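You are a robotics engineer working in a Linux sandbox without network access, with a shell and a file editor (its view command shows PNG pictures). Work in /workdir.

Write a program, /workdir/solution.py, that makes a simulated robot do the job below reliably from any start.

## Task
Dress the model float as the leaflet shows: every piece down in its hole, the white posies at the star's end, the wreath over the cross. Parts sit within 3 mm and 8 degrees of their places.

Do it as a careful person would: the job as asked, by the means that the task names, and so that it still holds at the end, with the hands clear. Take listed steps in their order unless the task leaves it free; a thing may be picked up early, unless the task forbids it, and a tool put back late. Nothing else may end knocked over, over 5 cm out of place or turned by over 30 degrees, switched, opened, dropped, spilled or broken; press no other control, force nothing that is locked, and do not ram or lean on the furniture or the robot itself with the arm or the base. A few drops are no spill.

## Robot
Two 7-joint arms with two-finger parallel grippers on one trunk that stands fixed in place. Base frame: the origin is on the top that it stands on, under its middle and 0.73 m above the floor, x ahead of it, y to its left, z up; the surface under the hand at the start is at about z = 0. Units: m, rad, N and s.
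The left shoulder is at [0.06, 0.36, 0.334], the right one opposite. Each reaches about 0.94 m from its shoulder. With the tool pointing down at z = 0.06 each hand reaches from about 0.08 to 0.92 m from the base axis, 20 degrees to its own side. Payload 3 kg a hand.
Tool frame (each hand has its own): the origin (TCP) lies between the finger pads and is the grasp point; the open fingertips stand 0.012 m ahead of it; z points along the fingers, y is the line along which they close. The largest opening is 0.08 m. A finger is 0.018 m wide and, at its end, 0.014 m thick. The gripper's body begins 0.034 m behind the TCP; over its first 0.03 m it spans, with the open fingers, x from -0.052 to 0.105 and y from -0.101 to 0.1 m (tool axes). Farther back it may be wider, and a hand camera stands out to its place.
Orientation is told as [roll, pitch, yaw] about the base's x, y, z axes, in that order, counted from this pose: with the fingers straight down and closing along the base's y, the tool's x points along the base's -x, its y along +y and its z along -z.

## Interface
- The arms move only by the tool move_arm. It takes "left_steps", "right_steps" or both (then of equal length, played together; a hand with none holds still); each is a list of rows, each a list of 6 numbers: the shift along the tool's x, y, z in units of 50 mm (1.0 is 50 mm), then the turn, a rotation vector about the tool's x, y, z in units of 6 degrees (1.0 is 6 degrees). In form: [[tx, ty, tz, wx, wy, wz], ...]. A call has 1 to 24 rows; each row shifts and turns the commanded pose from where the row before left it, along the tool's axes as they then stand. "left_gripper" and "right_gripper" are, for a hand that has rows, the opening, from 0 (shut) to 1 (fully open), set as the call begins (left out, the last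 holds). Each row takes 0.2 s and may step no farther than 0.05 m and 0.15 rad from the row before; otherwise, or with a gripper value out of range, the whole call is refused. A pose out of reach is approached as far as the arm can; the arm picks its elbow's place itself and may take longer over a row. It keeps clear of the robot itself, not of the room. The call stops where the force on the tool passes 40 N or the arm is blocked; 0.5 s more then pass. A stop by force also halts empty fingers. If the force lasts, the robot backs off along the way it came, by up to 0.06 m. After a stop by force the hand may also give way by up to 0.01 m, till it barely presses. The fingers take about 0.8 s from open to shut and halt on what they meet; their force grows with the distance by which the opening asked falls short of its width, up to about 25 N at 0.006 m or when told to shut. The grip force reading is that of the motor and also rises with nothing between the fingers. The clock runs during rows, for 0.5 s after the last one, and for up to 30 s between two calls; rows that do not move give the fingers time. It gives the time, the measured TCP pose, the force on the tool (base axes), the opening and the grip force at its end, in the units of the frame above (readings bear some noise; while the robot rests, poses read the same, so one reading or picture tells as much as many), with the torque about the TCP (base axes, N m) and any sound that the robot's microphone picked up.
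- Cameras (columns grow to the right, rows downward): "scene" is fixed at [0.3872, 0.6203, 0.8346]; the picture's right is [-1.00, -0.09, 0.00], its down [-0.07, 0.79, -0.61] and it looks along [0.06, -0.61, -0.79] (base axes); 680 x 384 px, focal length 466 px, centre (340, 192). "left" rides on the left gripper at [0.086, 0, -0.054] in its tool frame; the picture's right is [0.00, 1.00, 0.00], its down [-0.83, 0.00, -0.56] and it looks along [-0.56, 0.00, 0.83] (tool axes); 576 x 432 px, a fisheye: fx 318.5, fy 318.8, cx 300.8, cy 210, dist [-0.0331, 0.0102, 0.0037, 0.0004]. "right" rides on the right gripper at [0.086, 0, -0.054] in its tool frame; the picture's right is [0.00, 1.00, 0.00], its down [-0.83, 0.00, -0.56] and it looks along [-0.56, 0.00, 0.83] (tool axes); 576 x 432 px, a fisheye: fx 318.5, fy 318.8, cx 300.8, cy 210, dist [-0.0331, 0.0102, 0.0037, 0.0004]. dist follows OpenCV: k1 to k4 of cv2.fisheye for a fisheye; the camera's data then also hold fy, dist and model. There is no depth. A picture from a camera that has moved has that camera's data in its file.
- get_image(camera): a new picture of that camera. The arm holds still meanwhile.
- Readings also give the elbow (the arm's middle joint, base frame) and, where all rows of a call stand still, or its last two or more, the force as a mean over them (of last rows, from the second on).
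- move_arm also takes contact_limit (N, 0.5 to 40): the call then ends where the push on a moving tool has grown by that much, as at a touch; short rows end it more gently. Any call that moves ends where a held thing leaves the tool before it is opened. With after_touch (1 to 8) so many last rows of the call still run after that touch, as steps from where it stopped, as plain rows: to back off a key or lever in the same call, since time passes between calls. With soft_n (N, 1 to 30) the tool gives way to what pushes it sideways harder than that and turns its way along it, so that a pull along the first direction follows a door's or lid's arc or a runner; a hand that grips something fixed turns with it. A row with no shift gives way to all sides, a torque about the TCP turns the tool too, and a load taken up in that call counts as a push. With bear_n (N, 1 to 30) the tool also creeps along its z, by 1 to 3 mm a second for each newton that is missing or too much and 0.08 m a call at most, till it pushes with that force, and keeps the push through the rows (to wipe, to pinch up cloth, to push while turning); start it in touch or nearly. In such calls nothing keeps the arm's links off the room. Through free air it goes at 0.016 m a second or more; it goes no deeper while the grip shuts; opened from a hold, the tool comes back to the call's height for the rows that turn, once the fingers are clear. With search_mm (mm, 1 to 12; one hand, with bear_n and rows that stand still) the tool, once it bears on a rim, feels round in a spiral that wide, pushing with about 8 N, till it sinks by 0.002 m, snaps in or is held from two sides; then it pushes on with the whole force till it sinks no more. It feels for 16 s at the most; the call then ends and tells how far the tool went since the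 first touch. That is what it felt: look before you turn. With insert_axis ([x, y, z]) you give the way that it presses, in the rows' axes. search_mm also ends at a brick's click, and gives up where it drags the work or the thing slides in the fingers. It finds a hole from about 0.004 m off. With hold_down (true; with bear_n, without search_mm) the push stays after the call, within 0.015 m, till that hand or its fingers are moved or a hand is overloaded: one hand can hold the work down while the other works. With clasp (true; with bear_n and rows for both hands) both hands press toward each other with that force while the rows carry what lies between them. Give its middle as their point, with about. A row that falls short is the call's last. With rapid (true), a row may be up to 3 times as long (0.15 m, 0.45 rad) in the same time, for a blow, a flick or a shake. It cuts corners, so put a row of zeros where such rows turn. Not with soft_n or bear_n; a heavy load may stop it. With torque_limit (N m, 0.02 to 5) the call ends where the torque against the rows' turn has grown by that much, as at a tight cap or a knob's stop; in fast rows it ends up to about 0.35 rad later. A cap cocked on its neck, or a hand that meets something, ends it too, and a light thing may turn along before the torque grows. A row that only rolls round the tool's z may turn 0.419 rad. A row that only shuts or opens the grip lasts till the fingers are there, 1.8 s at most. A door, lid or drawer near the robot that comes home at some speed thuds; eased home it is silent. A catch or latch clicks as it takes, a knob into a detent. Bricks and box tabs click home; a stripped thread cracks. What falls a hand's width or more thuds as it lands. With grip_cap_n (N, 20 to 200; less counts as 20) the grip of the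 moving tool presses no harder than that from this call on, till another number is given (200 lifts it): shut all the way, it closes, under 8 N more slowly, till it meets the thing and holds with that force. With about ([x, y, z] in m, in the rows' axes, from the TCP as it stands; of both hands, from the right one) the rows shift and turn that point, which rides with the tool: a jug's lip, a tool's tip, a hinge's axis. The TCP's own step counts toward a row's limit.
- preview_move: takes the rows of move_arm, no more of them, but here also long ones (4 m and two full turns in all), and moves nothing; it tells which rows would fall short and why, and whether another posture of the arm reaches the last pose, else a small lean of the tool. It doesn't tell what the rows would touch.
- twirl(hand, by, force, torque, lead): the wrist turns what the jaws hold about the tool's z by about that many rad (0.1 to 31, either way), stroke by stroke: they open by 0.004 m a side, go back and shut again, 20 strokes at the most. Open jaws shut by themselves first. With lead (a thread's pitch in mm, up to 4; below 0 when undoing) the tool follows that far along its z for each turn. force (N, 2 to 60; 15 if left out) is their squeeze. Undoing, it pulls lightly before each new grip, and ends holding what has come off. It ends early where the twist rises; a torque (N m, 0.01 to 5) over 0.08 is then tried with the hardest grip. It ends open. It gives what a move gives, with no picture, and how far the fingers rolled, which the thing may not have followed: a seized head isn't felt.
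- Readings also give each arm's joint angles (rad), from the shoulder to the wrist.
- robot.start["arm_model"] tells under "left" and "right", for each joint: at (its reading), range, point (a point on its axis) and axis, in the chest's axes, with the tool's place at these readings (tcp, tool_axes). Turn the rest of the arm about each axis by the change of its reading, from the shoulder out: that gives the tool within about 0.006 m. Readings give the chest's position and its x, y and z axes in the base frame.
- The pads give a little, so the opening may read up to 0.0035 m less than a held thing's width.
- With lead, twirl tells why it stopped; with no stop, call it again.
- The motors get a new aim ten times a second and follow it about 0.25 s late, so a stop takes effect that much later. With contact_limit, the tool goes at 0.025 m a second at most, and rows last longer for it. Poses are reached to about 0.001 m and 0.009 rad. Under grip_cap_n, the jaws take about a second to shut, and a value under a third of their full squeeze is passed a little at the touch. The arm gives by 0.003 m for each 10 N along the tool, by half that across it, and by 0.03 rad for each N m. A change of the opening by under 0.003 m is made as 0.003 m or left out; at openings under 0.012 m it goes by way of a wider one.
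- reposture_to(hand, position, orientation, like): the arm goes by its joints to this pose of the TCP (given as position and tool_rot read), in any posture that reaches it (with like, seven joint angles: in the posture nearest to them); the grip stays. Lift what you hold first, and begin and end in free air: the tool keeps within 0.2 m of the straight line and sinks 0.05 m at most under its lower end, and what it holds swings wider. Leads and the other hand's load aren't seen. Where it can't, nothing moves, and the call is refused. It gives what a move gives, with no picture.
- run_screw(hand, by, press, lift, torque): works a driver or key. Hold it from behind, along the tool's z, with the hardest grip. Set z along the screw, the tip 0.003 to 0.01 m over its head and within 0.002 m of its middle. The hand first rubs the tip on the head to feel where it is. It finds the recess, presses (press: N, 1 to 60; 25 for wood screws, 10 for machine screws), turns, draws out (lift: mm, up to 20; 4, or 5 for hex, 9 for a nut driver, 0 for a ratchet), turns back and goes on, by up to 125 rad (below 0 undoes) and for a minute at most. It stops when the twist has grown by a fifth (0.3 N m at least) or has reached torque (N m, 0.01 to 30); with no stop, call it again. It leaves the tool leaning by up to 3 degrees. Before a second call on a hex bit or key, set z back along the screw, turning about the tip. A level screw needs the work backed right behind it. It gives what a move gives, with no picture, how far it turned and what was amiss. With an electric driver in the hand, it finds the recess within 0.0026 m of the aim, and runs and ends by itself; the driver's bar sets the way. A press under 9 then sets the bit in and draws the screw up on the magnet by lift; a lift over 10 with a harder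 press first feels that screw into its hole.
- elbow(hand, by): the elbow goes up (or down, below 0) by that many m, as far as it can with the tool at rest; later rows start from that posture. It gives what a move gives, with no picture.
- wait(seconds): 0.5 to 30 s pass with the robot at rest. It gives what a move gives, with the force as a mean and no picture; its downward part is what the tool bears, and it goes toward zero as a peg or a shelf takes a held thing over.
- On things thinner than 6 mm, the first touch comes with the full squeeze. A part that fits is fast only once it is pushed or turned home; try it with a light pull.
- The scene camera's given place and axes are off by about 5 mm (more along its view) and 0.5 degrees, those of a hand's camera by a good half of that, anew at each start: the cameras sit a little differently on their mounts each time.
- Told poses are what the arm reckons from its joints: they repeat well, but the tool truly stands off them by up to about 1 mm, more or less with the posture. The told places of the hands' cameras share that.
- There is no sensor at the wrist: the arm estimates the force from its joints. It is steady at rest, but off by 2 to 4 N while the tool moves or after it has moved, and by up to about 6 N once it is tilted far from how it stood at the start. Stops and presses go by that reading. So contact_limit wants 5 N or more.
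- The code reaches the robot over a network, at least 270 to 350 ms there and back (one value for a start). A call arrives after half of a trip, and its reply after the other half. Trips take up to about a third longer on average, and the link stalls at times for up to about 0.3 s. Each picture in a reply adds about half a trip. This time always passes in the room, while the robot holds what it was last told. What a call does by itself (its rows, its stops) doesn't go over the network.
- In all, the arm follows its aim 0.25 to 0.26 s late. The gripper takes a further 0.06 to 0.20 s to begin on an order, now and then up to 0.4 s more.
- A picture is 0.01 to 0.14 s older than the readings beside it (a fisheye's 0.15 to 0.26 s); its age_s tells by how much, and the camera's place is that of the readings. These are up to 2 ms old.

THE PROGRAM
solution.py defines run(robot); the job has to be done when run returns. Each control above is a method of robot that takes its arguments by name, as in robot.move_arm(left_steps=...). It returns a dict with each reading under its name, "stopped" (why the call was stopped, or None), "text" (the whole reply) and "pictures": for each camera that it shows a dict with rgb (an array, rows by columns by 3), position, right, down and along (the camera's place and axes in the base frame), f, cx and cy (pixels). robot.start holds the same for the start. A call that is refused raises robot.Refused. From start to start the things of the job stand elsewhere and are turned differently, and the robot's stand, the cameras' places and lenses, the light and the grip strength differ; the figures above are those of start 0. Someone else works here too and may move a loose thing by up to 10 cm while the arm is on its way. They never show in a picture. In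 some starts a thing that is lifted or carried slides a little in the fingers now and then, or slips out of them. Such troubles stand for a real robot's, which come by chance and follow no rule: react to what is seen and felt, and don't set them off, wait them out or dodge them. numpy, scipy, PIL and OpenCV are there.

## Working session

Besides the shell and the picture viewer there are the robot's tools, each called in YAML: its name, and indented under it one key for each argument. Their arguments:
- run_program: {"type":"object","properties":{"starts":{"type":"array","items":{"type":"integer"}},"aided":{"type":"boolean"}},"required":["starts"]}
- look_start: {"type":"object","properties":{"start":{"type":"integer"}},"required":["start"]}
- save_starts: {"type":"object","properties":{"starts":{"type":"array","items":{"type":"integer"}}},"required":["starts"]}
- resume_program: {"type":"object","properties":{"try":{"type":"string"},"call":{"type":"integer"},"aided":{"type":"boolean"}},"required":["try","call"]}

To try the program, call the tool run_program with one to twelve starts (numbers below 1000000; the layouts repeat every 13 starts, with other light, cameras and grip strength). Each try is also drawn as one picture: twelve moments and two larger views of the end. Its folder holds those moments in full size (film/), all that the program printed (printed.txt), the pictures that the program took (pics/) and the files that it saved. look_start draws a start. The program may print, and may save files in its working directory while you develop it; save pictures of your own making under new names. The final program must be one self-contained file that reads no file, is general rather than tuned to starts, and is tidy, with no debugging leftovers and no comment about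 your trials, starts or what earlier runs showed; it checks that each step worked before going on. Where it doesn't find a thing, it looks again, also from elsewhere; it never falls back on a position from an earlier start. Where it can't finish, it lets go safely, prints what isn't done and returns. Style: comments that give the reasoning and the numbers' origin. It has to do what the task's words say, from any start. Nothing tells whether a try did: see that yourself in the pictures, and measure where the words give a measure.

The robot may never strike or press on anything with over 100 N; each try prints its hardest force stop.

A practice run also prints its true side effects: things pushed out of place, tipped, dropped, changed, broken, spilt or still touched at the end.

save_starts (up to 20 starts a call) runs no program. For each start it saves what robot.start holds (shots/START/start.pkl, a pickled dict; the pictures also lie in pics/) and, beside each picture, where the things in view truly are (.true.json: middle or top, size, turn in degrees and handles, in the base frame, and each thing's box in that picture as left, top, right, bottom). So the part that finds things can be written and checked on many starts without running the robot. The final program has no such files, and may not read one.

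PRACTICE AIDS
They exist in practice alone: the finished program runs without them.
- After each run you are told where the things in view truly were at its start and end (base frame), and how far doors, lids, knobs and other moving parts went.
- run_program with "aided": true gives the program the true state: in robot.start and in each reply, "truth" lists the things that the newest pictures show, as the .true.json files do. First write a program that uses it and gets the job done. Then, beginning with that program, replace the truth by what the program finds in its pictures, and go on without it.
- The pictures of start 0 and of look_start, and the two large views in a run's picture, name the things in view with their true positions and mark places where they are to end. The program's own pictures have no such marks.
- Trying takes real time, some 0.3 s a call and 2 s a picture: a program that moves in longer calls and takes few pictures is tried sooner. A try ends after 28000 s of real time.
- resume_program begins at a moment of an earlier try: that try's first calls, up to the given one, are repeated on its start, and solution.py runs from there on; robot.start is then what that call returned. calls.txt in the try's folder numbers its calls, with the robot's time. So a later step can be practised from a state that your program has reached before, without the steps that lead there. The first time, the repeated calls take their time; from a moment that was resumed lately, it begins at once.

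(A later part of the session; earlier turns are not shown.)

```bash
cd /workdir; cat src/10_geometry.py src/20_models.py
```

```text
"""Dress the model float in the order of its leaflet.

The hand cameras find the float, the two boards and every piece by fitting
solid models of them to the pictures. Each piece is taken with a grip that
clears its neighbours, passed to the other hand if it lay on its side, measured
in the fingers, pushed into its hole and looked at again.

Lengths are metres, except in the models, which are written in millimetres.
A pose is a 4 x 4 matrix.
"""
import contextlib
import copy
import itertools

import cv2
import numpy as np
from scipy.spatial import ConvexHull
from scipy.spatial.transform import Rotation

MM = 0.001
DEG = np.pi / 180
UP = np.array([0.0, 0.0, 1.0])
OPEN = 0.08  # the largest opening
RANDOM = np.random.default_rng(0)
FINGERS_DOWN = np.diag([-1.0, 1.0, -1.0])  # the tool's axes at roll = pitch = yaw = 0


# ---------------------------------------------------------------- poses

def rot(vector):
    return Rotation.from_rotvec(vector).as_matrix()


def turn_of(matrix):
    return Rotation.from_matrix(matrix).as_rotvec()


def unit(v):
    return v / (np.linalg.norm(v, axis=-1, keepdims=True) + 1e-12)


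def pose(place=(0, 0, 0), axes=np.eye(3)):
    """One pose, or a stack of them if places or axes come as stacks."""
    place, axes = np.asarray(place, float), np.asarray(axes, float)
    out = np.zeros(np.broadcast_shapes(place.shape[:-1], axes.shape[:-2]) + (4, 4))
    out[..., :3, :3], out[..., :3, 3], out[..., 3, 3] = axes, place, 1
    return out


def flat_pose(x, y, z, yaw):
    return pose((x, y, z), rot(UP * yaw))


def inv(T):
    axes = np.swapaxes(T[..., :3, :3], -1, -2)
    return pose(-(axes @ T[..., :3, 3:])[..., 0], axes)


def carry(T, points):
    """The points, given in the frame T, in the frame that T is given in."""
    return points @ np.swapaxes(T[..., :3, :3], -1, -2) + T[..., None, :3, 3]


def spot(T, point):
    return T[..., :3, :3] @ np.asarray(point, float) + T[..., :3, 3]


def shifted(T, by):
    return pose(by) @ T


def raised(T, by):
    return shifted(T, UP * by)


def angle(a, b):
    return np.arccos(np.clip(np.sum(unit(a) * unit(b), axis=-1), -1, 1))


def swing(a, b):
    """The shortest rotation that brings direction a onto direction b."""
    return rot(unit(np.cross(a, b + np.array([1e-6, 2e-6, 0]))) * angle(a, b)[..., None])


def turned_like(goal, T, turns):
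    """The goal, spun about its z as near to T as a thing with so many like turns (0: a round one) allows."""
    change = inv(goal) @ T
    spin = np.arctan2(change[1, 0] - change[0, 1], change[0, 0] + change[1, 1])
    return goal @ flat_pose(0, 0, 0, np.round(spin * turns / (2 * np.pi)) * 2 * np.pi / turns if turns else spin)


def between(A, B, share):
    turn = rot(turn_of(B[:3, :3] @ A[:3, :3].T) * share)
    return pose(A[:3, 3] + share * (B[:3, 3] - A[:3, 3]), turn @ A[:3, :3])


# ---------------------------------------------------------------- solid models

# Each material's colour in hand camera pictures, as logarithms relative to the table's colour:
# the means of red/green, blue/green and brightness, their spreads, and the slopes of
# red/green with blue/green, red/green with brightness and blue/green with brightness.
COLOURS = {
    "table": (-0.01, 0.00, -0.10, 0.019, 0.024, 0.36, 0.11, 0.00, 0.05),
    "floor": (0.22, -0.11, 0.02, 0.021, 0.032, 0.24, -0.18, -0.04, 0.16),
    "board": (0.37, -0.24, -0.42, 0.026, 0.036, 0.32, -0.10, -0.05, 0.04),
    "deck": (0.49, -0.22, -0.59, 0.029, 0.077, 0.28, -0.41, -0.02, 0.24),
    "tier": (0.26, -0.36, -0.10, 0.019, 0.045, 0.25, -0.10, -0.03, 0.16),
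    "band": (0.35, -0.70, -0.71, 0.037, 0.149, 0.34, -0.17, -0.10, 0.51),
    "skirt": (0.76, 0.12, -1.32, 0.069, 0.055, 0.27, 0.41, -0.13, 0.15),
    "hole": (0.44, -0.61, -1.62, 0.141, 0.437, 0.53, -0.10, -0.16, -0.12),
    "gold": (0.35, -0.75, -0.55, 0.058, 0.209, 0.38, -0.13, -0.13, 0.38),
    "amber": (0.50, -0.68, -0.69, 0.038, 0.311, 0.27, -0.19, -0.03, 0.70),
    "pink": (0.75, 0.38, -0.29, 0.040, 0.047, 0.32, 0.97, -0.16, 0.08),
    "white": (0.13, 0.07, 0.05, 0.028, 0.033, 0.34, -0.20, -0.04, 0.10),
    "silver": (0.13, 0.06, -0.10, 0.033, 0.040, 0.40, -0.20, -0.04, 0.10),
    "leaf": (0.10, 0.00, -1.00, 0.150, 0.100, 0.40, 0.00, 0.00, 0.00),
    "wax": (0.20, -0.16, -0.04, 0.027, 0.030, 0.31, -0.10, -0.11, 0.14),
    "red": (1.20, 0.18, -0.75, 0.063, 0.035, 0.30, 0.82, -0.15, 0.10),
    "yellow": (0.33, -0.94, -0.41, 0.022, 0.120, 0.28, -0.04, -0.06, 0.30),
    "walnut": (0.45, -0.19, -1.09, 0.059, 0.114, 0.33, -0.55, -0.04, 0.30),
}
MATERIAL = {name: i for i, name in enumerate([*COLOURS, "paper", "robot", "anything"])}
# How far (mm) petals, studs, facets and fringes stand off the models' outlines; other materials are true to 0.3 mm.
ROUGHNESS = {"red": 1.0, "pink": 1.0, "white": 0.8, "leaf": 1.0, "yellow": 0.6, "amber": 0.8, "skirt": 2.5}


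def box(material, x, y, z):
    """x and y are ranges or half widths, z is a range."""
    x, y = [(-v, v) if np.isscalar(v) else v for v in (x, y)]
    return material, np.array(list(itertools.product(x, y, z)), float)


def lathe(material, profile, at=(0, 0), sides=16):
    """A convex turned body from its (height, radius) outline."""
    a = np.arange(sides) * 2 * np.pi / sides
    grow = 2 / (1 + np.cos(np.pi / sides))  # the polygon straddles the true circle
    return material, np.array([(at[0] + grow * r * c, at[1] + grow * r * s, z)
                               for z, r in profile for c, s in zip(np.cos(a), np.sin(a))])


def loft(material, layers):
    """A convex body through rectangles, each (height, half x, half y)."""
    return material, np.array([(*corner, z) for z, x, y in layers for corner in four(x, y)], float)


def four(x, y):
    return [(sx * x, sy * y) for sy in (-1, 1) for sx in (-1, 1)]


def round_hole(x, y, z, radius):
    """A hole is drawn as a dark skin on the face that it is in."""
    return lathe("hole", [(z - 0.02, radius), (z + 0.02, radius)], (x, y), 12)


def square_hole(x, y, z, half_x, half_y):
    return box("hole", (x - half_x, x + half_x), (y - half_y, y + half_y), (z - 0.02, z + 0.02))


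def all_round(count):
    """Directions spread evenly over a sphere, along a golden-angle spiral."""
    z, a = np.linspace(-1, 1, count), np.arange(count) * 2.39996
    return np.stack([np.sqrt(1 - z * z) * np.cos(a), np.sqrt(1 - z * z) * np.sin(a), z], 1)


SIDES = all_round(90)


class Model:
    """A thing made of convex solids. With a spacing (mm), it also gets the points that finding it needs."""

    def __init__(self, solids, spacing=4):
        planes, starts, edges, facets = [], [], [], []
        for index, (material, corners) in enumerate(solids):
            hull = ConvexHull(corners * MM)
            starts.append(sum(len(p) for p in planes))
            planes.append(np.unique(hull.equations.round(7), axis=0))
            for face, (triangle, others) in enumerate(zip(hull.simplices, hull.neighbors)):
                normal = hull.equations[face, :3]
                facets.append((*hull.points[triangle], normal, [index] * 3))
                for k, other in enumerate(others):
                    if face < other and normal @ hull.equations[other, :3] < 0.99999:
                        edges.append((*hull.points[np.delete(triangle, k)], normal, hull.equations[other, :3],
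                                      [ROUGHNESS.get(material, 0.3) * MM] * 3))
        self.planes, self.starts, self.edges = np.vstack(planes), np.array(starts), np.array(edges)
        self.materials = np.array([MATERIAL[name] for name, _ in solids])
        self.corners = np.vstack([corners for _, corners in solids]) * MM
        self.centre = (self.corners.min(0) + self.corners.max(0)) / 2
        self.radius = np.linalg.norm(self.corners - self.centre, axis=1).max()
        if spacing:
            self.sample_skin(np.array(facets, float), 240 if self.radius < 0.1 else 2000)
            self.sample_edges(spacing * MM)
            self.find_rests()

    def sample_skin(self, facets, count):
        """Points spread evenly over the outer skin, and the area that each shows toward each of SIDES."""
        random = np.random.default_rng(0)
        area = np.linalg.norm(np.cross(facets[:, 1] - facets[:, 0], facets[:, 2] - facets[:, 0]), axis=1) / 2
        chosen = facets[random.choice(len(facets), 4 * count, p=area / area.sum())]
        points = np.einsum("ni,nij->nj", random.dirichlet(np.ones(3), len(chosen)), chosen[:, :3])
        outer = self.distance(points + chosen[:, 3] * 0.1 * MM) > 0
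        self.skin, chosen = points[outer][:count], chosen[outer][:count]
        self.skin_materials = self.materials[chosen[:, 4, 0].astype(int)]
        self.shown = np.maximum(SIDES @ chosen[:, 3].T, 0) * area.sum() * outer.mean() / count
        for shown, side in zip(self.shown, SIDES):
            eye = self.centre + side * 8 * self.radius
            shown *= self.cast(np.eye(4), eye, unit(self.skin - eye))[0] > np.linalg.norm(self.skin - eye, axis=1) - MM

    def sample_edges(self, spacing):
        """Points along the edges, for clearances; of those in one cell the outermost stays."""
        points = np.vstack([np.linspace(a, b, int(np.linalg.norm(b - a) / spacing) + 2) for a, b in self.edges[:, :2]])
        points = points[np.argsort(-np.linalg.norm(points - self.centre, axis=1))]
        points = points[self.distance(points) > -0.3 * MM]
        self.cloud = points[np.unique(np.floor(points / spacing), axis=0, return_index=True)[1]]

    def find_rests(self):
        """The poses in which it can lie on a level face with its centre over the origin; the first is in a hole."""
        faces, weight = ConvexHull(self.corners).equations, self.skin.mean(0) * (0, 0, 1)
        height = -(faces[:, :3] @ weight + faces[:, 3])
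        feet = weight + faces[:, :3] * height[:, None]
        stable = np.flatnonzero((feet @ faces[:, :3].T + faces[:, 3]).max(1) < 1e-6)
        alike = np.round(np.stack([faces[stable, 2] * 20, height[stable] / MM / 2], 1))
        faces = faces[stable[np.unique(alike, axis=0, return_index=True)[1]]]
        rests = pose(np.outer(-faces[:, 3], UP), swing(faces[:, :3], -UP))
        self.rests = np.concatenate([np.eye(4)[None], shifted(rests, spot(rests, self.centre) * (-1, -1, 0))])

    def distance(self, points):
        """At most the distance from the model; below zero inside it."""
        outside = points @ self.planes[:, :3].T + self.planes[:, 3]
        return np.maximum.reduceat(outside, self.starts, axis=-1).min(-1)

    def tops(self, T, xy):
        """The model's highest point over each place, -inf where it isn't."""
        normals = self.planes[:, :3] @ T[:3, :3].T
        slope = np.where(np.abs(normals[:, 2]) < 1e-6, 1e-6, normals[:, 2])
        meet = (-(xy @ normals[:, :2].T + self.planes[:, 3] - normals @ T[:3, 3]) / slope).astype(np.float32)
        top = np.minimum.reduceat(np.where(slope > 0, meet, np.inf), self.starts, axis=1)
        bottom = np.maximum.reduceat(np.where(slope < 0, meet, -np.inf), self.starts, axis=1)
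        return np.where(top >= bottom, top, -np.inf).max(1)

    def cast(self, T, origin, rays):
        """How far each ray goes till it meets the model at pose T, and the material there."""
        origin, rays = spot(inv(T), origin), rays @ T[:3, :3]
        depth, material = np.full(len(rays), np.inf), np.full(len(rays), -1)
        to_centre = self.centre - origin
        near = np.flatnonzero((rays @ to_centre) ** 2 > to_centre @ to_centre - self.radius ** 2)
        height = (self.planes[:, :3] @ origin + self.planes[:, 3]).astype(np.float32)
        for part in np.array_split(near, 1 + len(near) * len(height) // 400000):
            slope = (rays[part] @ self.planes[:, :3].T + 1e-12).astype(np.float32)
            meet = -height / slope
            enter = np.maximum.reduceat(np.where(slope < 0, meet, -np.inf), self.starts, axis=1)
            leave = np.minimum.reduceat(np.where(slope > 0, meet, np.inf), self.starts, axis=1)
            enter[(enter > leave) | (enter < 0)] = np.inf
            depth[part], material[part] = enter.min(1), self.materials[enter.argmin(1)]
        return depth, np.where(np.isfinite(depth), material, -1)


# All sizes are the kit's own, measured from hand camera pictures of its parts.
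# The float's frame lies on the table under its middle; the star's end, which
# has the knocker's slot, is at -y.
DECK, TIER, BOARD_TOP = 80, 108, 20
LANTERN_HOLES, POSY_HOLES, STICK_HOLES, SLOT = four(83, 127), four(83, 46), four(34, 72), (0, -127)
FLOAT = Model(
    [box("skirt", 102, 147, (0, 58)), box("band", 105, 150, (58, DECK - 0.3)), box("deck", 105, 150, (DECK - 0.3, DECK)),
     box("band", 56, 95, (DECK, TIER - 0.3)), box("tier", 56, 95, (TIER - 0.3, TIER)),
     square_hole(0, 0, TIER, 9.5, 9.5), square_hole(*SLOT, DECK, 9.5, 4.5)]
    + [round_hole(x, y, DECK, 4.8) for x, y in LANTERN_HOLES + POSY_HOLES]
    + [round_hole(x, y, TIER, 4.8) for x, y in STICK_HOLES], spacing=6)
BOARD = Model([box("board", 90, 140, (0, BOARD_TOP))], spacing=6)
BOARD_HOLES = [(x, y) for x in (-62, 0, 62) for y in (-102, -34, 34, 102)]
# The leaflet, an A3 card, leans back by 30 degrees over its folded foot; its frame lies in the middle of the fold.
LEAFLET = Model([("paper", np.array([(x, y, z) for x in (-212, 212) for y, z in ((0, 0), (150, 260), (153, 258), (3, 0))], float)),
                 box("paper", 212, (0, 190), (0, 1))], spacing=8)
# The robot's own fixed parts in the base frame: the trunk's post with its foot and plate, and the arms' feet.
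STAND_SOLIDS = [lathe("robot", [(0, 50), (60, 50)], (10, 3)), box("robot", (-65, 65), 35, (60, 130)),
                lathe("robot", [(130, 26), (900, 26)])] + [solid for y in (-360, 360) for solid in (
                    box("robot", (-60, 80), (y - 92, y + 92), (0, 25)), box("robot", (-90, 60), (y - 70, y + 70), (25, 110)),
                    lathe("robot", [(0, 73), (30, 73), (140, 58)], (60, y)), lathe("robot", [(140, 58), (390, 58)], (60, y)))]
STAND = Model(STAND_SOLIDS, spacing=None)

# A piece's frame has z along its axis and its origin where it rests on the
# face that it is stuck into; its pin is below that.
PIN = [(-12, 2.5), (-10, 4), (0, 4)]


def posy(colour):
    return Model([lathe("silver", PIN), lathe(colour, [(0, 10.7), (3, 10.7), (8, 6)]),
                  lathe(colour, [(8, 6), (13, 11), (26, 11), (30, 8.5)]), lathe(colour, [(30, 8.5), (35, 11.5)]),
                  lathe("leaf", [(35, 12), (37, 12)]), lathe(colour, [(37, 11.5), (40, 14), (46, 14), (48.5, 10)]),
                  lathe(colour, [(48.5, 8), (51, 9.5), (55, 9), (58.5, 4)])])


MODELS = {
    "mound": Model([box("red", 8.8, 8.8, (-12, 0)),
                    lathe("red", [(0, 26.5), (8, 27), (16, 23.3), (23, 17.5), (28.5, 10.5)]), square_hole(0, 0, 28.5, 6.4, 6.4)]),
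    "knocker": Model([box("gold", 8.8, 3.8, (-12, 0)), box("walnut", 21, 9, (0, 5)),
                      loft("gold", [(5, 18.3, 6), (13, 18.3, 6), (15.5, 14.5, 6), (18.4, 7, 6)]),
                      loft("gold", [(18.4, 7, 6), (25, 6.5, 6), (28, 3.5, 6)])]),
    "candlestick": Model([lathe("gold", PIN), lathe("gold", [(0, 11.6), (4, 11.6), (9, 4.5)]),
                          lathe("gold", [(9, 4.5), (12, 7.4), (18, 4)]),
                          lathe("gold", [(18, 4), (23.4, 9.3), (40, 9.3)]), round_hole(0, 0, 40, 7.1)]),
    "white posy": posy("white"),
    "pink posy": posy("pink"),
    "lantern": Model([lathe("silver", PIN), lathe("silver", [(0, 12), (3, 12), (9, 4.5)]),
                      lathe("silver", [(9, 4.5), (20, 4.5)]), lathe("silver", [(20, 4.5), (24.7, 12.8), (27, 12.8)]),
                      lathe("amber", [(27, 12.3), (56, 12.3)]), lathe("silver", [(56, 14.2), (61, 14.2), (71, 2.3)]),
                      lathe("silver", [(71, 2), (75, 3.2), (79, 0.6)], sides=8)]),
    "taper": Model([lathe("wax", [(-14, 4.3), (-12, 6), (43.5, 6), (45.5, 4)])]),
    "cross": Model([box("walnut", 6, 6, (-14, 112)), box("walnut", 49, 6, (80, 92)),
                    loft("gold", [(111, 6.5, 6.5), (118, 6.5, 6.5), (126, 2, 2)])]
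                   + [box("gold", (s * 49, s * 54), 6.5, (79.5, 92.5)) for s in (-1, 1)]
                   + [box("white", (s * 28, s * 40), 7, (80, 93)) for s in (-1, 1)]
                   + [box("white", (s * 28, s * 40.5), (t * 6, t * 7), (35, 80)) for s, t in four(1, 1)]),
    "wreath": Model([lathe("yellow", [(0, 15.3), (14, 15.3)]), lathe("yellow", [(3, 15), (5.5, 19.2), (8.5, 19.2), (11, 15)]),
                     round_hole(0, 0, 0, 9.4), round_hole(0, 0, 14, 9.4)]),
}

TURNS = {kind: {"mound": 4, "knocker": 2, "cross": 2}.get(kind, 0) for kind in MODELS}  # like turns in a circle; 0: round
```

```bash
cd /workdir; cat src/30_seeing.py src/45_clearance.py
```

```text
# ---------------------------------------------------------------- cameras

def gripper_solids(opening):
    """The hand in its tool frame (mm): the robot's data sheet, and side views of one hand by the other."""
    half = opening / MM / 2
    fingers = [box("robot", x, (s * (half + inner), s * (half + outer)), z) for s in (-1, 1)
               for x, inner, outer, z in ((9, 0, 14, (-8, 12)), (10, 4, 22, (-20, -8)), (10.5, 8, 27, (-34, -20)))]
    return fingers + [
        ("robot", np.vstack([loft("robot", [(-34, 18.5, 96), (-41, 20, 101), (-95, 21, 104)])[1],
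                             lathe("robot", [(-108, 32)])[1]])),                 # palm
        box("robot", (-53, -20), 19, (-92, -48)),                                # the box on its back
        ("robot", np.array([(x, y, z) for x, z in ((98, -46), (111, -66), (86, -84), (72, -63)) for y in (-15, 15)], float)),  # camera
        ("robot", np.array([(x, y, z + t) for x, z in ((28, -98), (80, -70)) for y, t in four(7, 8)], float)),  # its stalk
        box("robot", 20, 95, (-140, -108)),                                      # the wrist's handle
        lathe("robot", [(-265, 47), (-108, 47)], sides=8)]                       # wrist


# The camera in the tool frame, from the data sheet: its axes are the picture's right, its down and its view.
CAMERA = pose((0.086, 0, -0.054), rot(turn_of([[0, -0.83, -0.56], [1, 0, 0], [0, -0.56, 0.83]])))


class View:
    """One picture with its fisheye camera."""

    def __init__(self, picture, mount, white, tool, opening, robot_parts=()):
        self.rgb = np.asarray(picture["rgb"])
        axes = np.array([picture["right"], picture["down"], picture["along"]]).T
        self.told = pose(picture["position"], rot(turn_of(axes)))
        self.focal = float(picture["f"]), float(picture["fy"])
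        self.middle = float(picture["cx"]), float(picture["cy"])
        self.dist = [float(k) for k in picture["dist"]]
        self.mount, self.white = mount, white  # the arm's own arrays, so what is learnt later holds here too
        self.tool, self.opening, self.robot_parts = tool, opening, list(robot_parts)
        self.smooth = cv2.GaussianBlur(self.rgb.astype(np.float32), (0, 0), 0.6)

    @property
    def camera(self):
        """The told pose, set right by what is known of the mount's error."""
        return self.told @ self.mount

    @property
    def eye(self):
        return self.camera[:3, 3]

    def bend(self, theta):
        t2, k = theta * theta, self.dist
        return 1 + t2 * (k[0] + t2 * (k[1] + t2 * (k[2] + t2 * k[3])))

    def project(self, points):
        camera = self.camera
        return np.stack(self.image_of(*np.moveaxis((points - camera[:3, 3]) @ camera[:3, :3], -1, 0)), -1)

    def image_of(self, x, y, z):
        """Column and row of a point given in the camera's axes."""
        r = np.sqrt(x * x + y * y) + 1e-12
        theta = np.minimum(np.arctan2(r, z), 1.4)
        scale = theta * self.bend(theta) / r
        return x * scale * self.focal[0] + self.middle[0], y * scale * self.focal[1] + self.middle[1]

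    def slopes(self, points):
        """Pixels per metre of a point's movement along each base axis: n x 2 x 3."""
        moved = self.project(points[:, None] + np.eye(3) * 1e-5)
        return np.swapaxes(moved - self.project(points)[:, None], 1, 2) / 1e-5

    def rays(self, pixels):
        m = (pixels - self.middle) / self.focal
        theta = reach = np.hypot(m[..., 0], m[..., 1]) + 1e-12
        for _ in range(4):
            theta = reach / self.bend(theta)
        local = np.concatenate([m * (np.sin(theta) / reach)[..., None], np.cos(theta)[..., None]], -1)
        return local @ self.camera[:3, :3].T

    def inside(self, pixels, border=3):
        return ((pixels > border) & (pixels < np.array(self.rgb.shape[1::-1]) - 1 - border)).all(-1)

    def behind_hand(self, rays, margin):
        """How far the rays go till they meet this camera's own fingers or palm, grown by the margin."""
        origin, rays = spot(inv(self.tool), self.eye), (rays @ self.tool[:3, :3]).astype(np.float32) + 1e-9
        depth = np.full(len(rays), np.inf)
        for _, corners in gripper_solids(self.opening)[:6] + [box("robot", 21, 103, (-60, -35))]:
            a = (corners.min(0) * MM - margin - origin).astype(np.float32) / rays
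            b = (corners.max(0) * MM + margin - origin).astype(np.float32) / rays
            enter, leave = np.minimum(a, b).max(1), np.maximum(a, b).min(1)
            depth = np.where((enter < leave) & (enter > 0), np.minimum(depth, enter), depth)
        return depth


# ---------------------------------------------------------------- fitting outlines

# How far a fit may move a thing (three shifts, three turns) that rests on a known level, and one that leans on something.
FLAT = np.array([4 * MM, 4 * MM, 1e-6, 1e-6, 1e-6, 10 * DEG])
FREE = np.array([4 * MM] * 3 + [10 * DEG] * 3)


class Thing:
    def __init__(self, kind, model, T, slack=FLAT):
        self.kind, self.model, self.T, self.slack = kind, model, T, slack

    @property
    def centre(self):
        return spot(self.T, self.model.centre)


def outline(view, model, T, others, step):
    """Points (model frame) where the picture must show an edge, with the edge's normal and its roughness in pixels."""
    eye = view.eye
    a, b, n1, n2, rough = np.swapaxes(model.edges, 0, 1)
    to_eye = spot(inv(T), eye) - a
    front1, front2 = (n1 * to_eye).sum(1) > 0, (n2 * to_eye).sum(1) > 0
    drawn = (front1 != front2) | (front1 & ((n1 * n2).sum(1) < 0.75))
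    a, b, rough = a[drawn], b[drawn], rough[drawn, 0]
    length = np.linalg.norm(view.project(carry(T, a)) - view.project(carry(T, b)), axis=1)
    count = np.where(length > 0.7, np.ceil(np.minimum(length, 600) / step), 0).astype(int)
    edge = np.repeat(np.arange(len(a)), count)
    share = (np.arange(len(edge)) - np.repeat(np.cumsum(count) - count, count) + 0.5) / count[edge]
    points = a[edge] + (b - a)[edge] * share[:, None]
    pixels = view.project(carry(T, points))
    along = unit(view.project(carry(T, points + unit(b - a)[edge] * 1e-4)) - pixels)
    keep = view.inside(pixels, 5)
    points, pixels, normals, rough = points[keep], pixels[keep], along[keep, ::-1] * (1, -1), rough[edge[keep]]
    # An edge shows where the two sides of it differ and nothing lies in front of it.
    reach = np.linalg.norm(carry(T, points) - eye, axis=1)
    rays = view.rays(np.vstack([pixels - 0.6 * normals, pixels + 0.6 * normals]))
    depth, material = (v.reshape(2, -1) for v in model.cast(T, eye, rays))
    far = np.minimum(depth, 9)
    keep = (material[0] != material[1]) | (np.abs(far[0] - far[1]) > 5 * MM)
    keep &= (far.max(0) > 0.99 * reach - MM) & (far.min(0) < 1.01 * reach + MM)
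    points, pixels, normals, reach, rough = points[keep], pixels[keep], normals[keep], reach[keep], rough[keep]
    rays = view.rays(np.vstack([pixels - 2 * normals, pixels + 2 * normals]))
    cover = view.behind_hand(rays, 1.2 * MM)
    for other in [*others, *view.robot_parts]:
        cover = np.minimum(cover, other.model.cast(other.T, eye, rays)[0] + 3 * MM)
    keep = np.flatnonzero(cover.reshape(2, -1).min(0) > reach)
    keep = keep[np.unique(np.floor(pixels[keep] / (0.6 * step)), axis=0, return_index=True)[1]]
    return points[keep], normals[keep], (rough * view.focal[0] / reach)[keep]


def find_edges(view, pixels, normals, spread):
    """The offset along each normal to the likeliest colour step within its spread, and how clear that step is (0 to 1)."""
    offsets = np.arange(-2 * spread.max() - 2.5, 2 * spread.max() + 2.6, 0.5)
    along = normals[:, ::-1] * (1, -1)
    line = pixels[:, None] + normals[:, None] * offsets[:, None]
    colour = sum(cv2.remap(view.smooth, (line + side * along[:, None]).astype(np.float32), None, cv2.INTER_CUBIC,
                           borderMode=cv2.BORDER_REPLICATE) for side in (-1, 0, 1)) / 3
    step = np.linalg.norm(colour[:, 2:] - colour[:, :-2], axis=2)
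    before, here, after = step[:, :-2], step[:, 1:-1], step[:, 2:]
    # A step of 10 grey levels a pixel stands well over the grain; stronger ones aren't better.
    clear = here ** 2 / (here ** 2 + 10.0 ** 2)
    far = np.abs(offsets[2:-2]) / spread[:, None]
    merit = clear * here ** 0.3 * np.exp(-0.5 * far ** 2) * ((here >= before) & (here > after) & (far < 3.5))
    at = np.arange(len(pixels)), merit.argmax(1)
    peak = 0.25 * (after - before)[at] / np.maximum((2 * here - before - after)[at], 1e-6)
    return offsets[2:-2][at[1]] + np.clip(peak, -0.25, 0.25), clear[at] * (merit[at] > 0)


def edge_equations(view, points, normals, rough, spread):
    """For outline points in the base frame: their misses, how clear they are, and the misses' slopes with a shift.

    A miss counts in pixels on a smooth edge, and in as much more as a rough one may stand off.
    """
    grain = np.hypot(1, rough)
    miss, clear = find_edges(view, view.project(points), normals, np.hypot(spread, rough))
    return miss / grain, clear, np.einsum("ni,nij->nj", normals, view.slopes(points)) / grain[:, None]


def weight_of(clear):
    """Errors along one outline go together, so a view counts as some 40 points of half a pixel."""
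    return clear * min(1.0, 40 / len(clear)) / 0.5 ** 2


def solve_robustly(rows, miss, weight, prior, offset, spread):
    """The step that best removes the misses, with far-off ones discounted."""
    step = np.zeros(len(prior))
    for scale in (2.0, 1.0, 0.6, 0.6):
        w = weight / (1 + ((miss - rows @ step) / (scale * spread)) ** 2) ** 2
        information = rows.T @ (rows * w[:, None]) + np.diag(prior ** -2.0)
        step = np.linalg.solve(information, rows.T @ (w * miss) - offset / prior ** 2)
    return step


class Fit:
    """The pose at which a model's outline best matches the views.

    The model may leave T by about `slack`: three shifts and three turns in `frame`.
    `support` is the share of the outline that lies on an edge in the pictures, and `weakest`
    that share among the edges that face the worst way: a box that slid along its side keeps the others.
    """

    def __init__(self, model, T, views, slack, frame=None, others=(), spreads=(4, 2, 1.2, 1)):
        frame = pose(spot(T, model.centre)) if frame is None else frame
        self.T, self.support, self.weakest, self.count = T, 0.0, 1.0, 0
        moved = np.zeros(6)
        step = 3 if model.radius < 0.1 else 7
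        for spread in spreads:
            parts = []
            for view in views:
                points, normals, rough = outline(view, model, self.T, others, step)
                if len(points) >= 8:
                    points = carry(self.T, points)
                    miss, clear, slope = edge_equations(view, points, normals, rough, spread)
                    lever = np.cross(points - spot(frame, moved[:3]), slope)
                    parts.append((np.hstack([slope @ frame[:3, :3], lever @ frame[:3, :3]]), miss, weight_of(clear), clear))
            if not parts:
                return
            rows, miss, weight, clear = (np.concatenate(part) for part in zip(*parts))
            change = solve_robustly(rows, miss, weight, slack, moved, spread)
            moved = moved + change
            self.T = frame @ pose(moved[:3], rot(moved[3:])) @ inv(frame) @ T
        on_edge = clear * np.exp(-0.5 * (miss - rows @ change) ** 2)
        facing_way = (unit(rows[:, :2]) @ rot(np.outer(np.arange(0, 180, 15) * DEG, UP))[:, :2, 0].T) ** 4
        self.support, self.count = on_edge.mean(), len(miss)
        self.weakest = ((on_edge @ facing_way + 6) / (facing_way.sum(0) + 6)).min()  # under six points prove nothing


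def calibrate(thing, views, mount, others=()):
    """Find a camera's mount error (changed in place) together with the pose of a thing on the table."""
    prior = np.array([4 * MM] * 3 + [0.5 * DEG] * 3 + [0.1, 0.1, 0.3])
    for spread in (6, 4, 3, 2, 1.5, 1, 1):
        parts = []
        for view in views:
            points, normals, rough = outline(view, thing.model, thing.T, others, 5)
            if len(points) >= 30:
                points, axes = carry(thing.T, points), view.camera[:3, :3]
                miss, clear, slope = edge_equations(view, points, normals, rough, spread)
                yaw = np.cross(points - thing.T[:3, 3], slope)[:, 2:]
                parts.append((np.hstack([-slope @ axes, -np.cross(points - view.eye, slope) @ axes, slope[:, :2], yaw]),
                              miss, 4 * weight_of(clear)))
        if not parts:
            return
        rows, miss, weight = (np.concatenate(part) for part in zip(*parts))
        offset = np.r_[mount[:3, 3], turn_of(mount[:3, :3]), 0, 0, 0]
        change = solve_robustly(rows, miss, weight, prior, offset, spread)
        mount[:] = mount @ pose(change[:3], rot(change[3:6]))
        thing.T = pose(thing.T[:3, 3] + (*change[6:8], 0), rot(UP * change[8]) @ thing.T[:3, :3])


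# ---------------------------------------------------------------- keeping clear

class Heights:
    """The height of everything over a square of the table.

    A hand that is clear of it can come straight down, and go straight up again.
    """

    def __init__(self, things, middle, half, cell):
        self.corner, self.cell, self.grown = np.asarray(middle[:2]) - half, cell, {}
        self.map = np.zeros((int(2 * half / cell),) * 2, np.float32)
        for thing in things:
            corners = (carry(thing.T, thing.model.corners)[:, :2] - self.corner) / cell
            low, high = (np.clip(v, 0, len(self.map)).astype(int) for v in (corners.min(0), corners.max(0) + 2))
            cells = np.mgrid[low[0]:high[0], low[1]:high[1]].reshape(2, -1).T
            for part in np.array_split(cells, 1 + len(cells) * len(thing.model.planes) // 1000000):
                at = tuple(part.T)
                self.map[at] = np.maximum(self.map[at], thing.model.tops(thing.T, self.corner + part * cell))

    def widened(self, margin):
        """The map with everything grown sideways by the margin, or shrunk if that is below 0."""
        reach = int(round(margin / self.cell))
        if reach not in self.grown:
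            x, y = np.mgrid[-abs(reach):abs(reach) + 1, -abs(reach):abs(reach) + 1]
            disc = (np.hypot(x, y) <= abs(reach) + 0.3).astype(np.uint8)
            self.grown[reach] = (cv2.dilate if reach > 0 else cv2.erode)(self.map, disc)
        return self.grown[reach]

    def at_least(self, heights):
        higher = copy.copy(self)
        higher.map, higher.grown = np.maximum(self.map, heights), {}
        return higher

    def along(self, way):
        """The map of the highest thing that is passed on this way from each place."""
        x, y = np.round(way[:2] / self.cell).astype(int).tolist()
        reach = max(abs(x), abs(y))
        line = cv2.line(np.zeros((2 * reach + 1,) * 2, np.uint8), (reach, reach), (reach + y, reach + x), 1)
        return self.at_least(cv2.dilate(self.map, line))

    def cells(self, points):
        cells = np.clip((points[..., :2] - self.corner) / self.cell + 0.5, 0, len(self.map) - 1).astype(np.int32)
        return cells[..., 0], cells[..., 1]

    def room(self, points, margin):
        """How high the points stand over all that lies within the margin of them sideways."""
        return points[..., 2] - self.widened(margin)[self.cells(points)]

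    def apart(self, points, height):
        """How far the points lie, sideways, from all that reaches this height."""
        return cv2.distanceTransform((self.map < height).astype(np.uint8), cv2.DIST_L2, 5)[self.cells(points)] * self.cell


def table_map(things):
    """A coarse map of all that the arms can reach. The robot itself keeps off its stand."""
    return Heights([thing for thing in things if thing.kind != "stand"], (0.3, 0), 0.8, 5 * MM)


def spot_map(things, middle):
    """A fine map, wide enough for a leaning hand."""
    return Heights([KEEP_OUT, *things], middle, 0.24, MM)


def spread_over(solid, spacing):
    """Points on a convex solid's edges and faces, about `spacing` mm apart."""
    hull, points = ConvexHull(solid[1]), []
    for a, b, c in hull.points[hull.simplices]:
        n = int(max(np.linalg.norm(b - a), np.linalg.norm(c - a), np.linalg.norm(c - b)) / spacing * 2) + 1
        i, j = np.triu_indices(n + 1)
        points.append(a + np.outer(i, b - a) / n + np.outer(n - j, c - a) / n)
    points = np.vstack(points)
    points = points[np.argsort(-np.linalg.norm(points - hull.points.mean(0), axis=1))]
    return points[np.unique(np.floor(points / spacing + 0.5), axis=0, return_index=True)[1]] * MM


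# Points on the hand: close together near the fingertips, wider apart farther back.
FINGER = np.vstack([spread_over(solid, 3) for solid in gripper_solids(0)[3:6]])
BODY = np.vstack([spread_over(solid, spacing) for solid, spacing in zip(gripper_solids(0)[6:], (6, 5, 6, 5, 16, 25))])
BODY = BODY[(BODY[:, 2] > -70 * MM) | (np.arange(len(BODY)) % 3 == 0)]
ROUGH_HAND = np.vstack([spread_over(solid, 22) for solid in gripper_solids(OPEN)])
OPEN_HAND = Model(gripper_solids(OPEN), spacing=None)
# The robot's own guard lets no hand into this space round its stand, as preview_move tells.
KEEP_OUT = Thing("guard", Model(STAND_SOLIDS + [lathe("robot", [(0, r), (top, r)], (60, y), 24)
                                                for y in (-360, 360) for r, top in ((104, 153), (68, 390))], spacing=None), np.eye(4))
KEEP_OUT_MAP = table_map([KEEP_OUT])
TALLEST = 0.27  # the leaflet and the cross on the float are 0.263 m high
UNSEEN = table_map([]).at_least(TALLEST)
MARGINS = np.array([1, 2, 3, 4.5, 6, 9]) * MM


def fingers(opening, every=1):
    """Points on both fingers, for one opening or for each of several."""
    side = FINGER[::every] + np.multiply.outer(opening, (0, 0.5, 0))[..., None, :]
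    return np.concatenate([side, side * (1, -1, 1)], -2)


def clearance(heights, tools, openings):
    """For each tool pose, the widest of MARGINS that the hand keeps from everything, or 0.

    Fingertips may come within a millimetre of what is under them: heights are the best known sizes.
    """
    kept, openings = np.zeros(len(tools)), np.broadcast_to(openings, len(tools))
    alive = np.flatnonzero(heights.room(carry(tools, BODY[::9]), MARGINS[0]).min(1) > 0)
    for part in np.array_split(alive, 1 + len(alive) // 100):
        body, tips = (carry(tools[part], points).astype(np.float32) for points in (BODY, fingers(openings[part])))
        for margin in MARGINS:
            clear = heights.room(body, margin).min(1) > min(margin, 6 * MM)
            clear &= heights.room(tips, margin).min(1) > MM
            part, body, tips = part[clear], body[clear], tips[clear]
            kept[part] = margin
    return kept


def leaning(numbers):
    """The hand's axes from the first three numbers of each row: its lean about x and y, and its heading."""
    return rot(numbers[:, :3] * (1, 1, 0)) @ rot(numbers[:, :3] * UP) @ FINGERS_DOWN


def best_of(merit_of, low, high, count=40):
    """Rows of numbers within the bounds, and their merits: the best of many random ones, each bettered in ever smaller steps."""
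    low, high = np.array(low), np.array(high)
    rows = RANDOM.uniform(low, high, (2400, len(low)))
    rows = rows[np.argsort(-np.concatenate([merit_of(part) for part in np.array_split(rows, 6)]))[:count]]
    for spread in 0.09 * 0.78 ** np.arange(10):
        change = RANDOM.normal(size=(10, *rows.shape)) * spread * np.minimum(high - low, 2)
        change[0] = 0
        tries = np.clip(rows + change, low, high)
        merits = merit_of(tries.reshape(-1, len(low))).reshape(10, -1)
        rows = tries[merits.argmax(0), np.arange(count)]
    return rows, merits.max(0)
```

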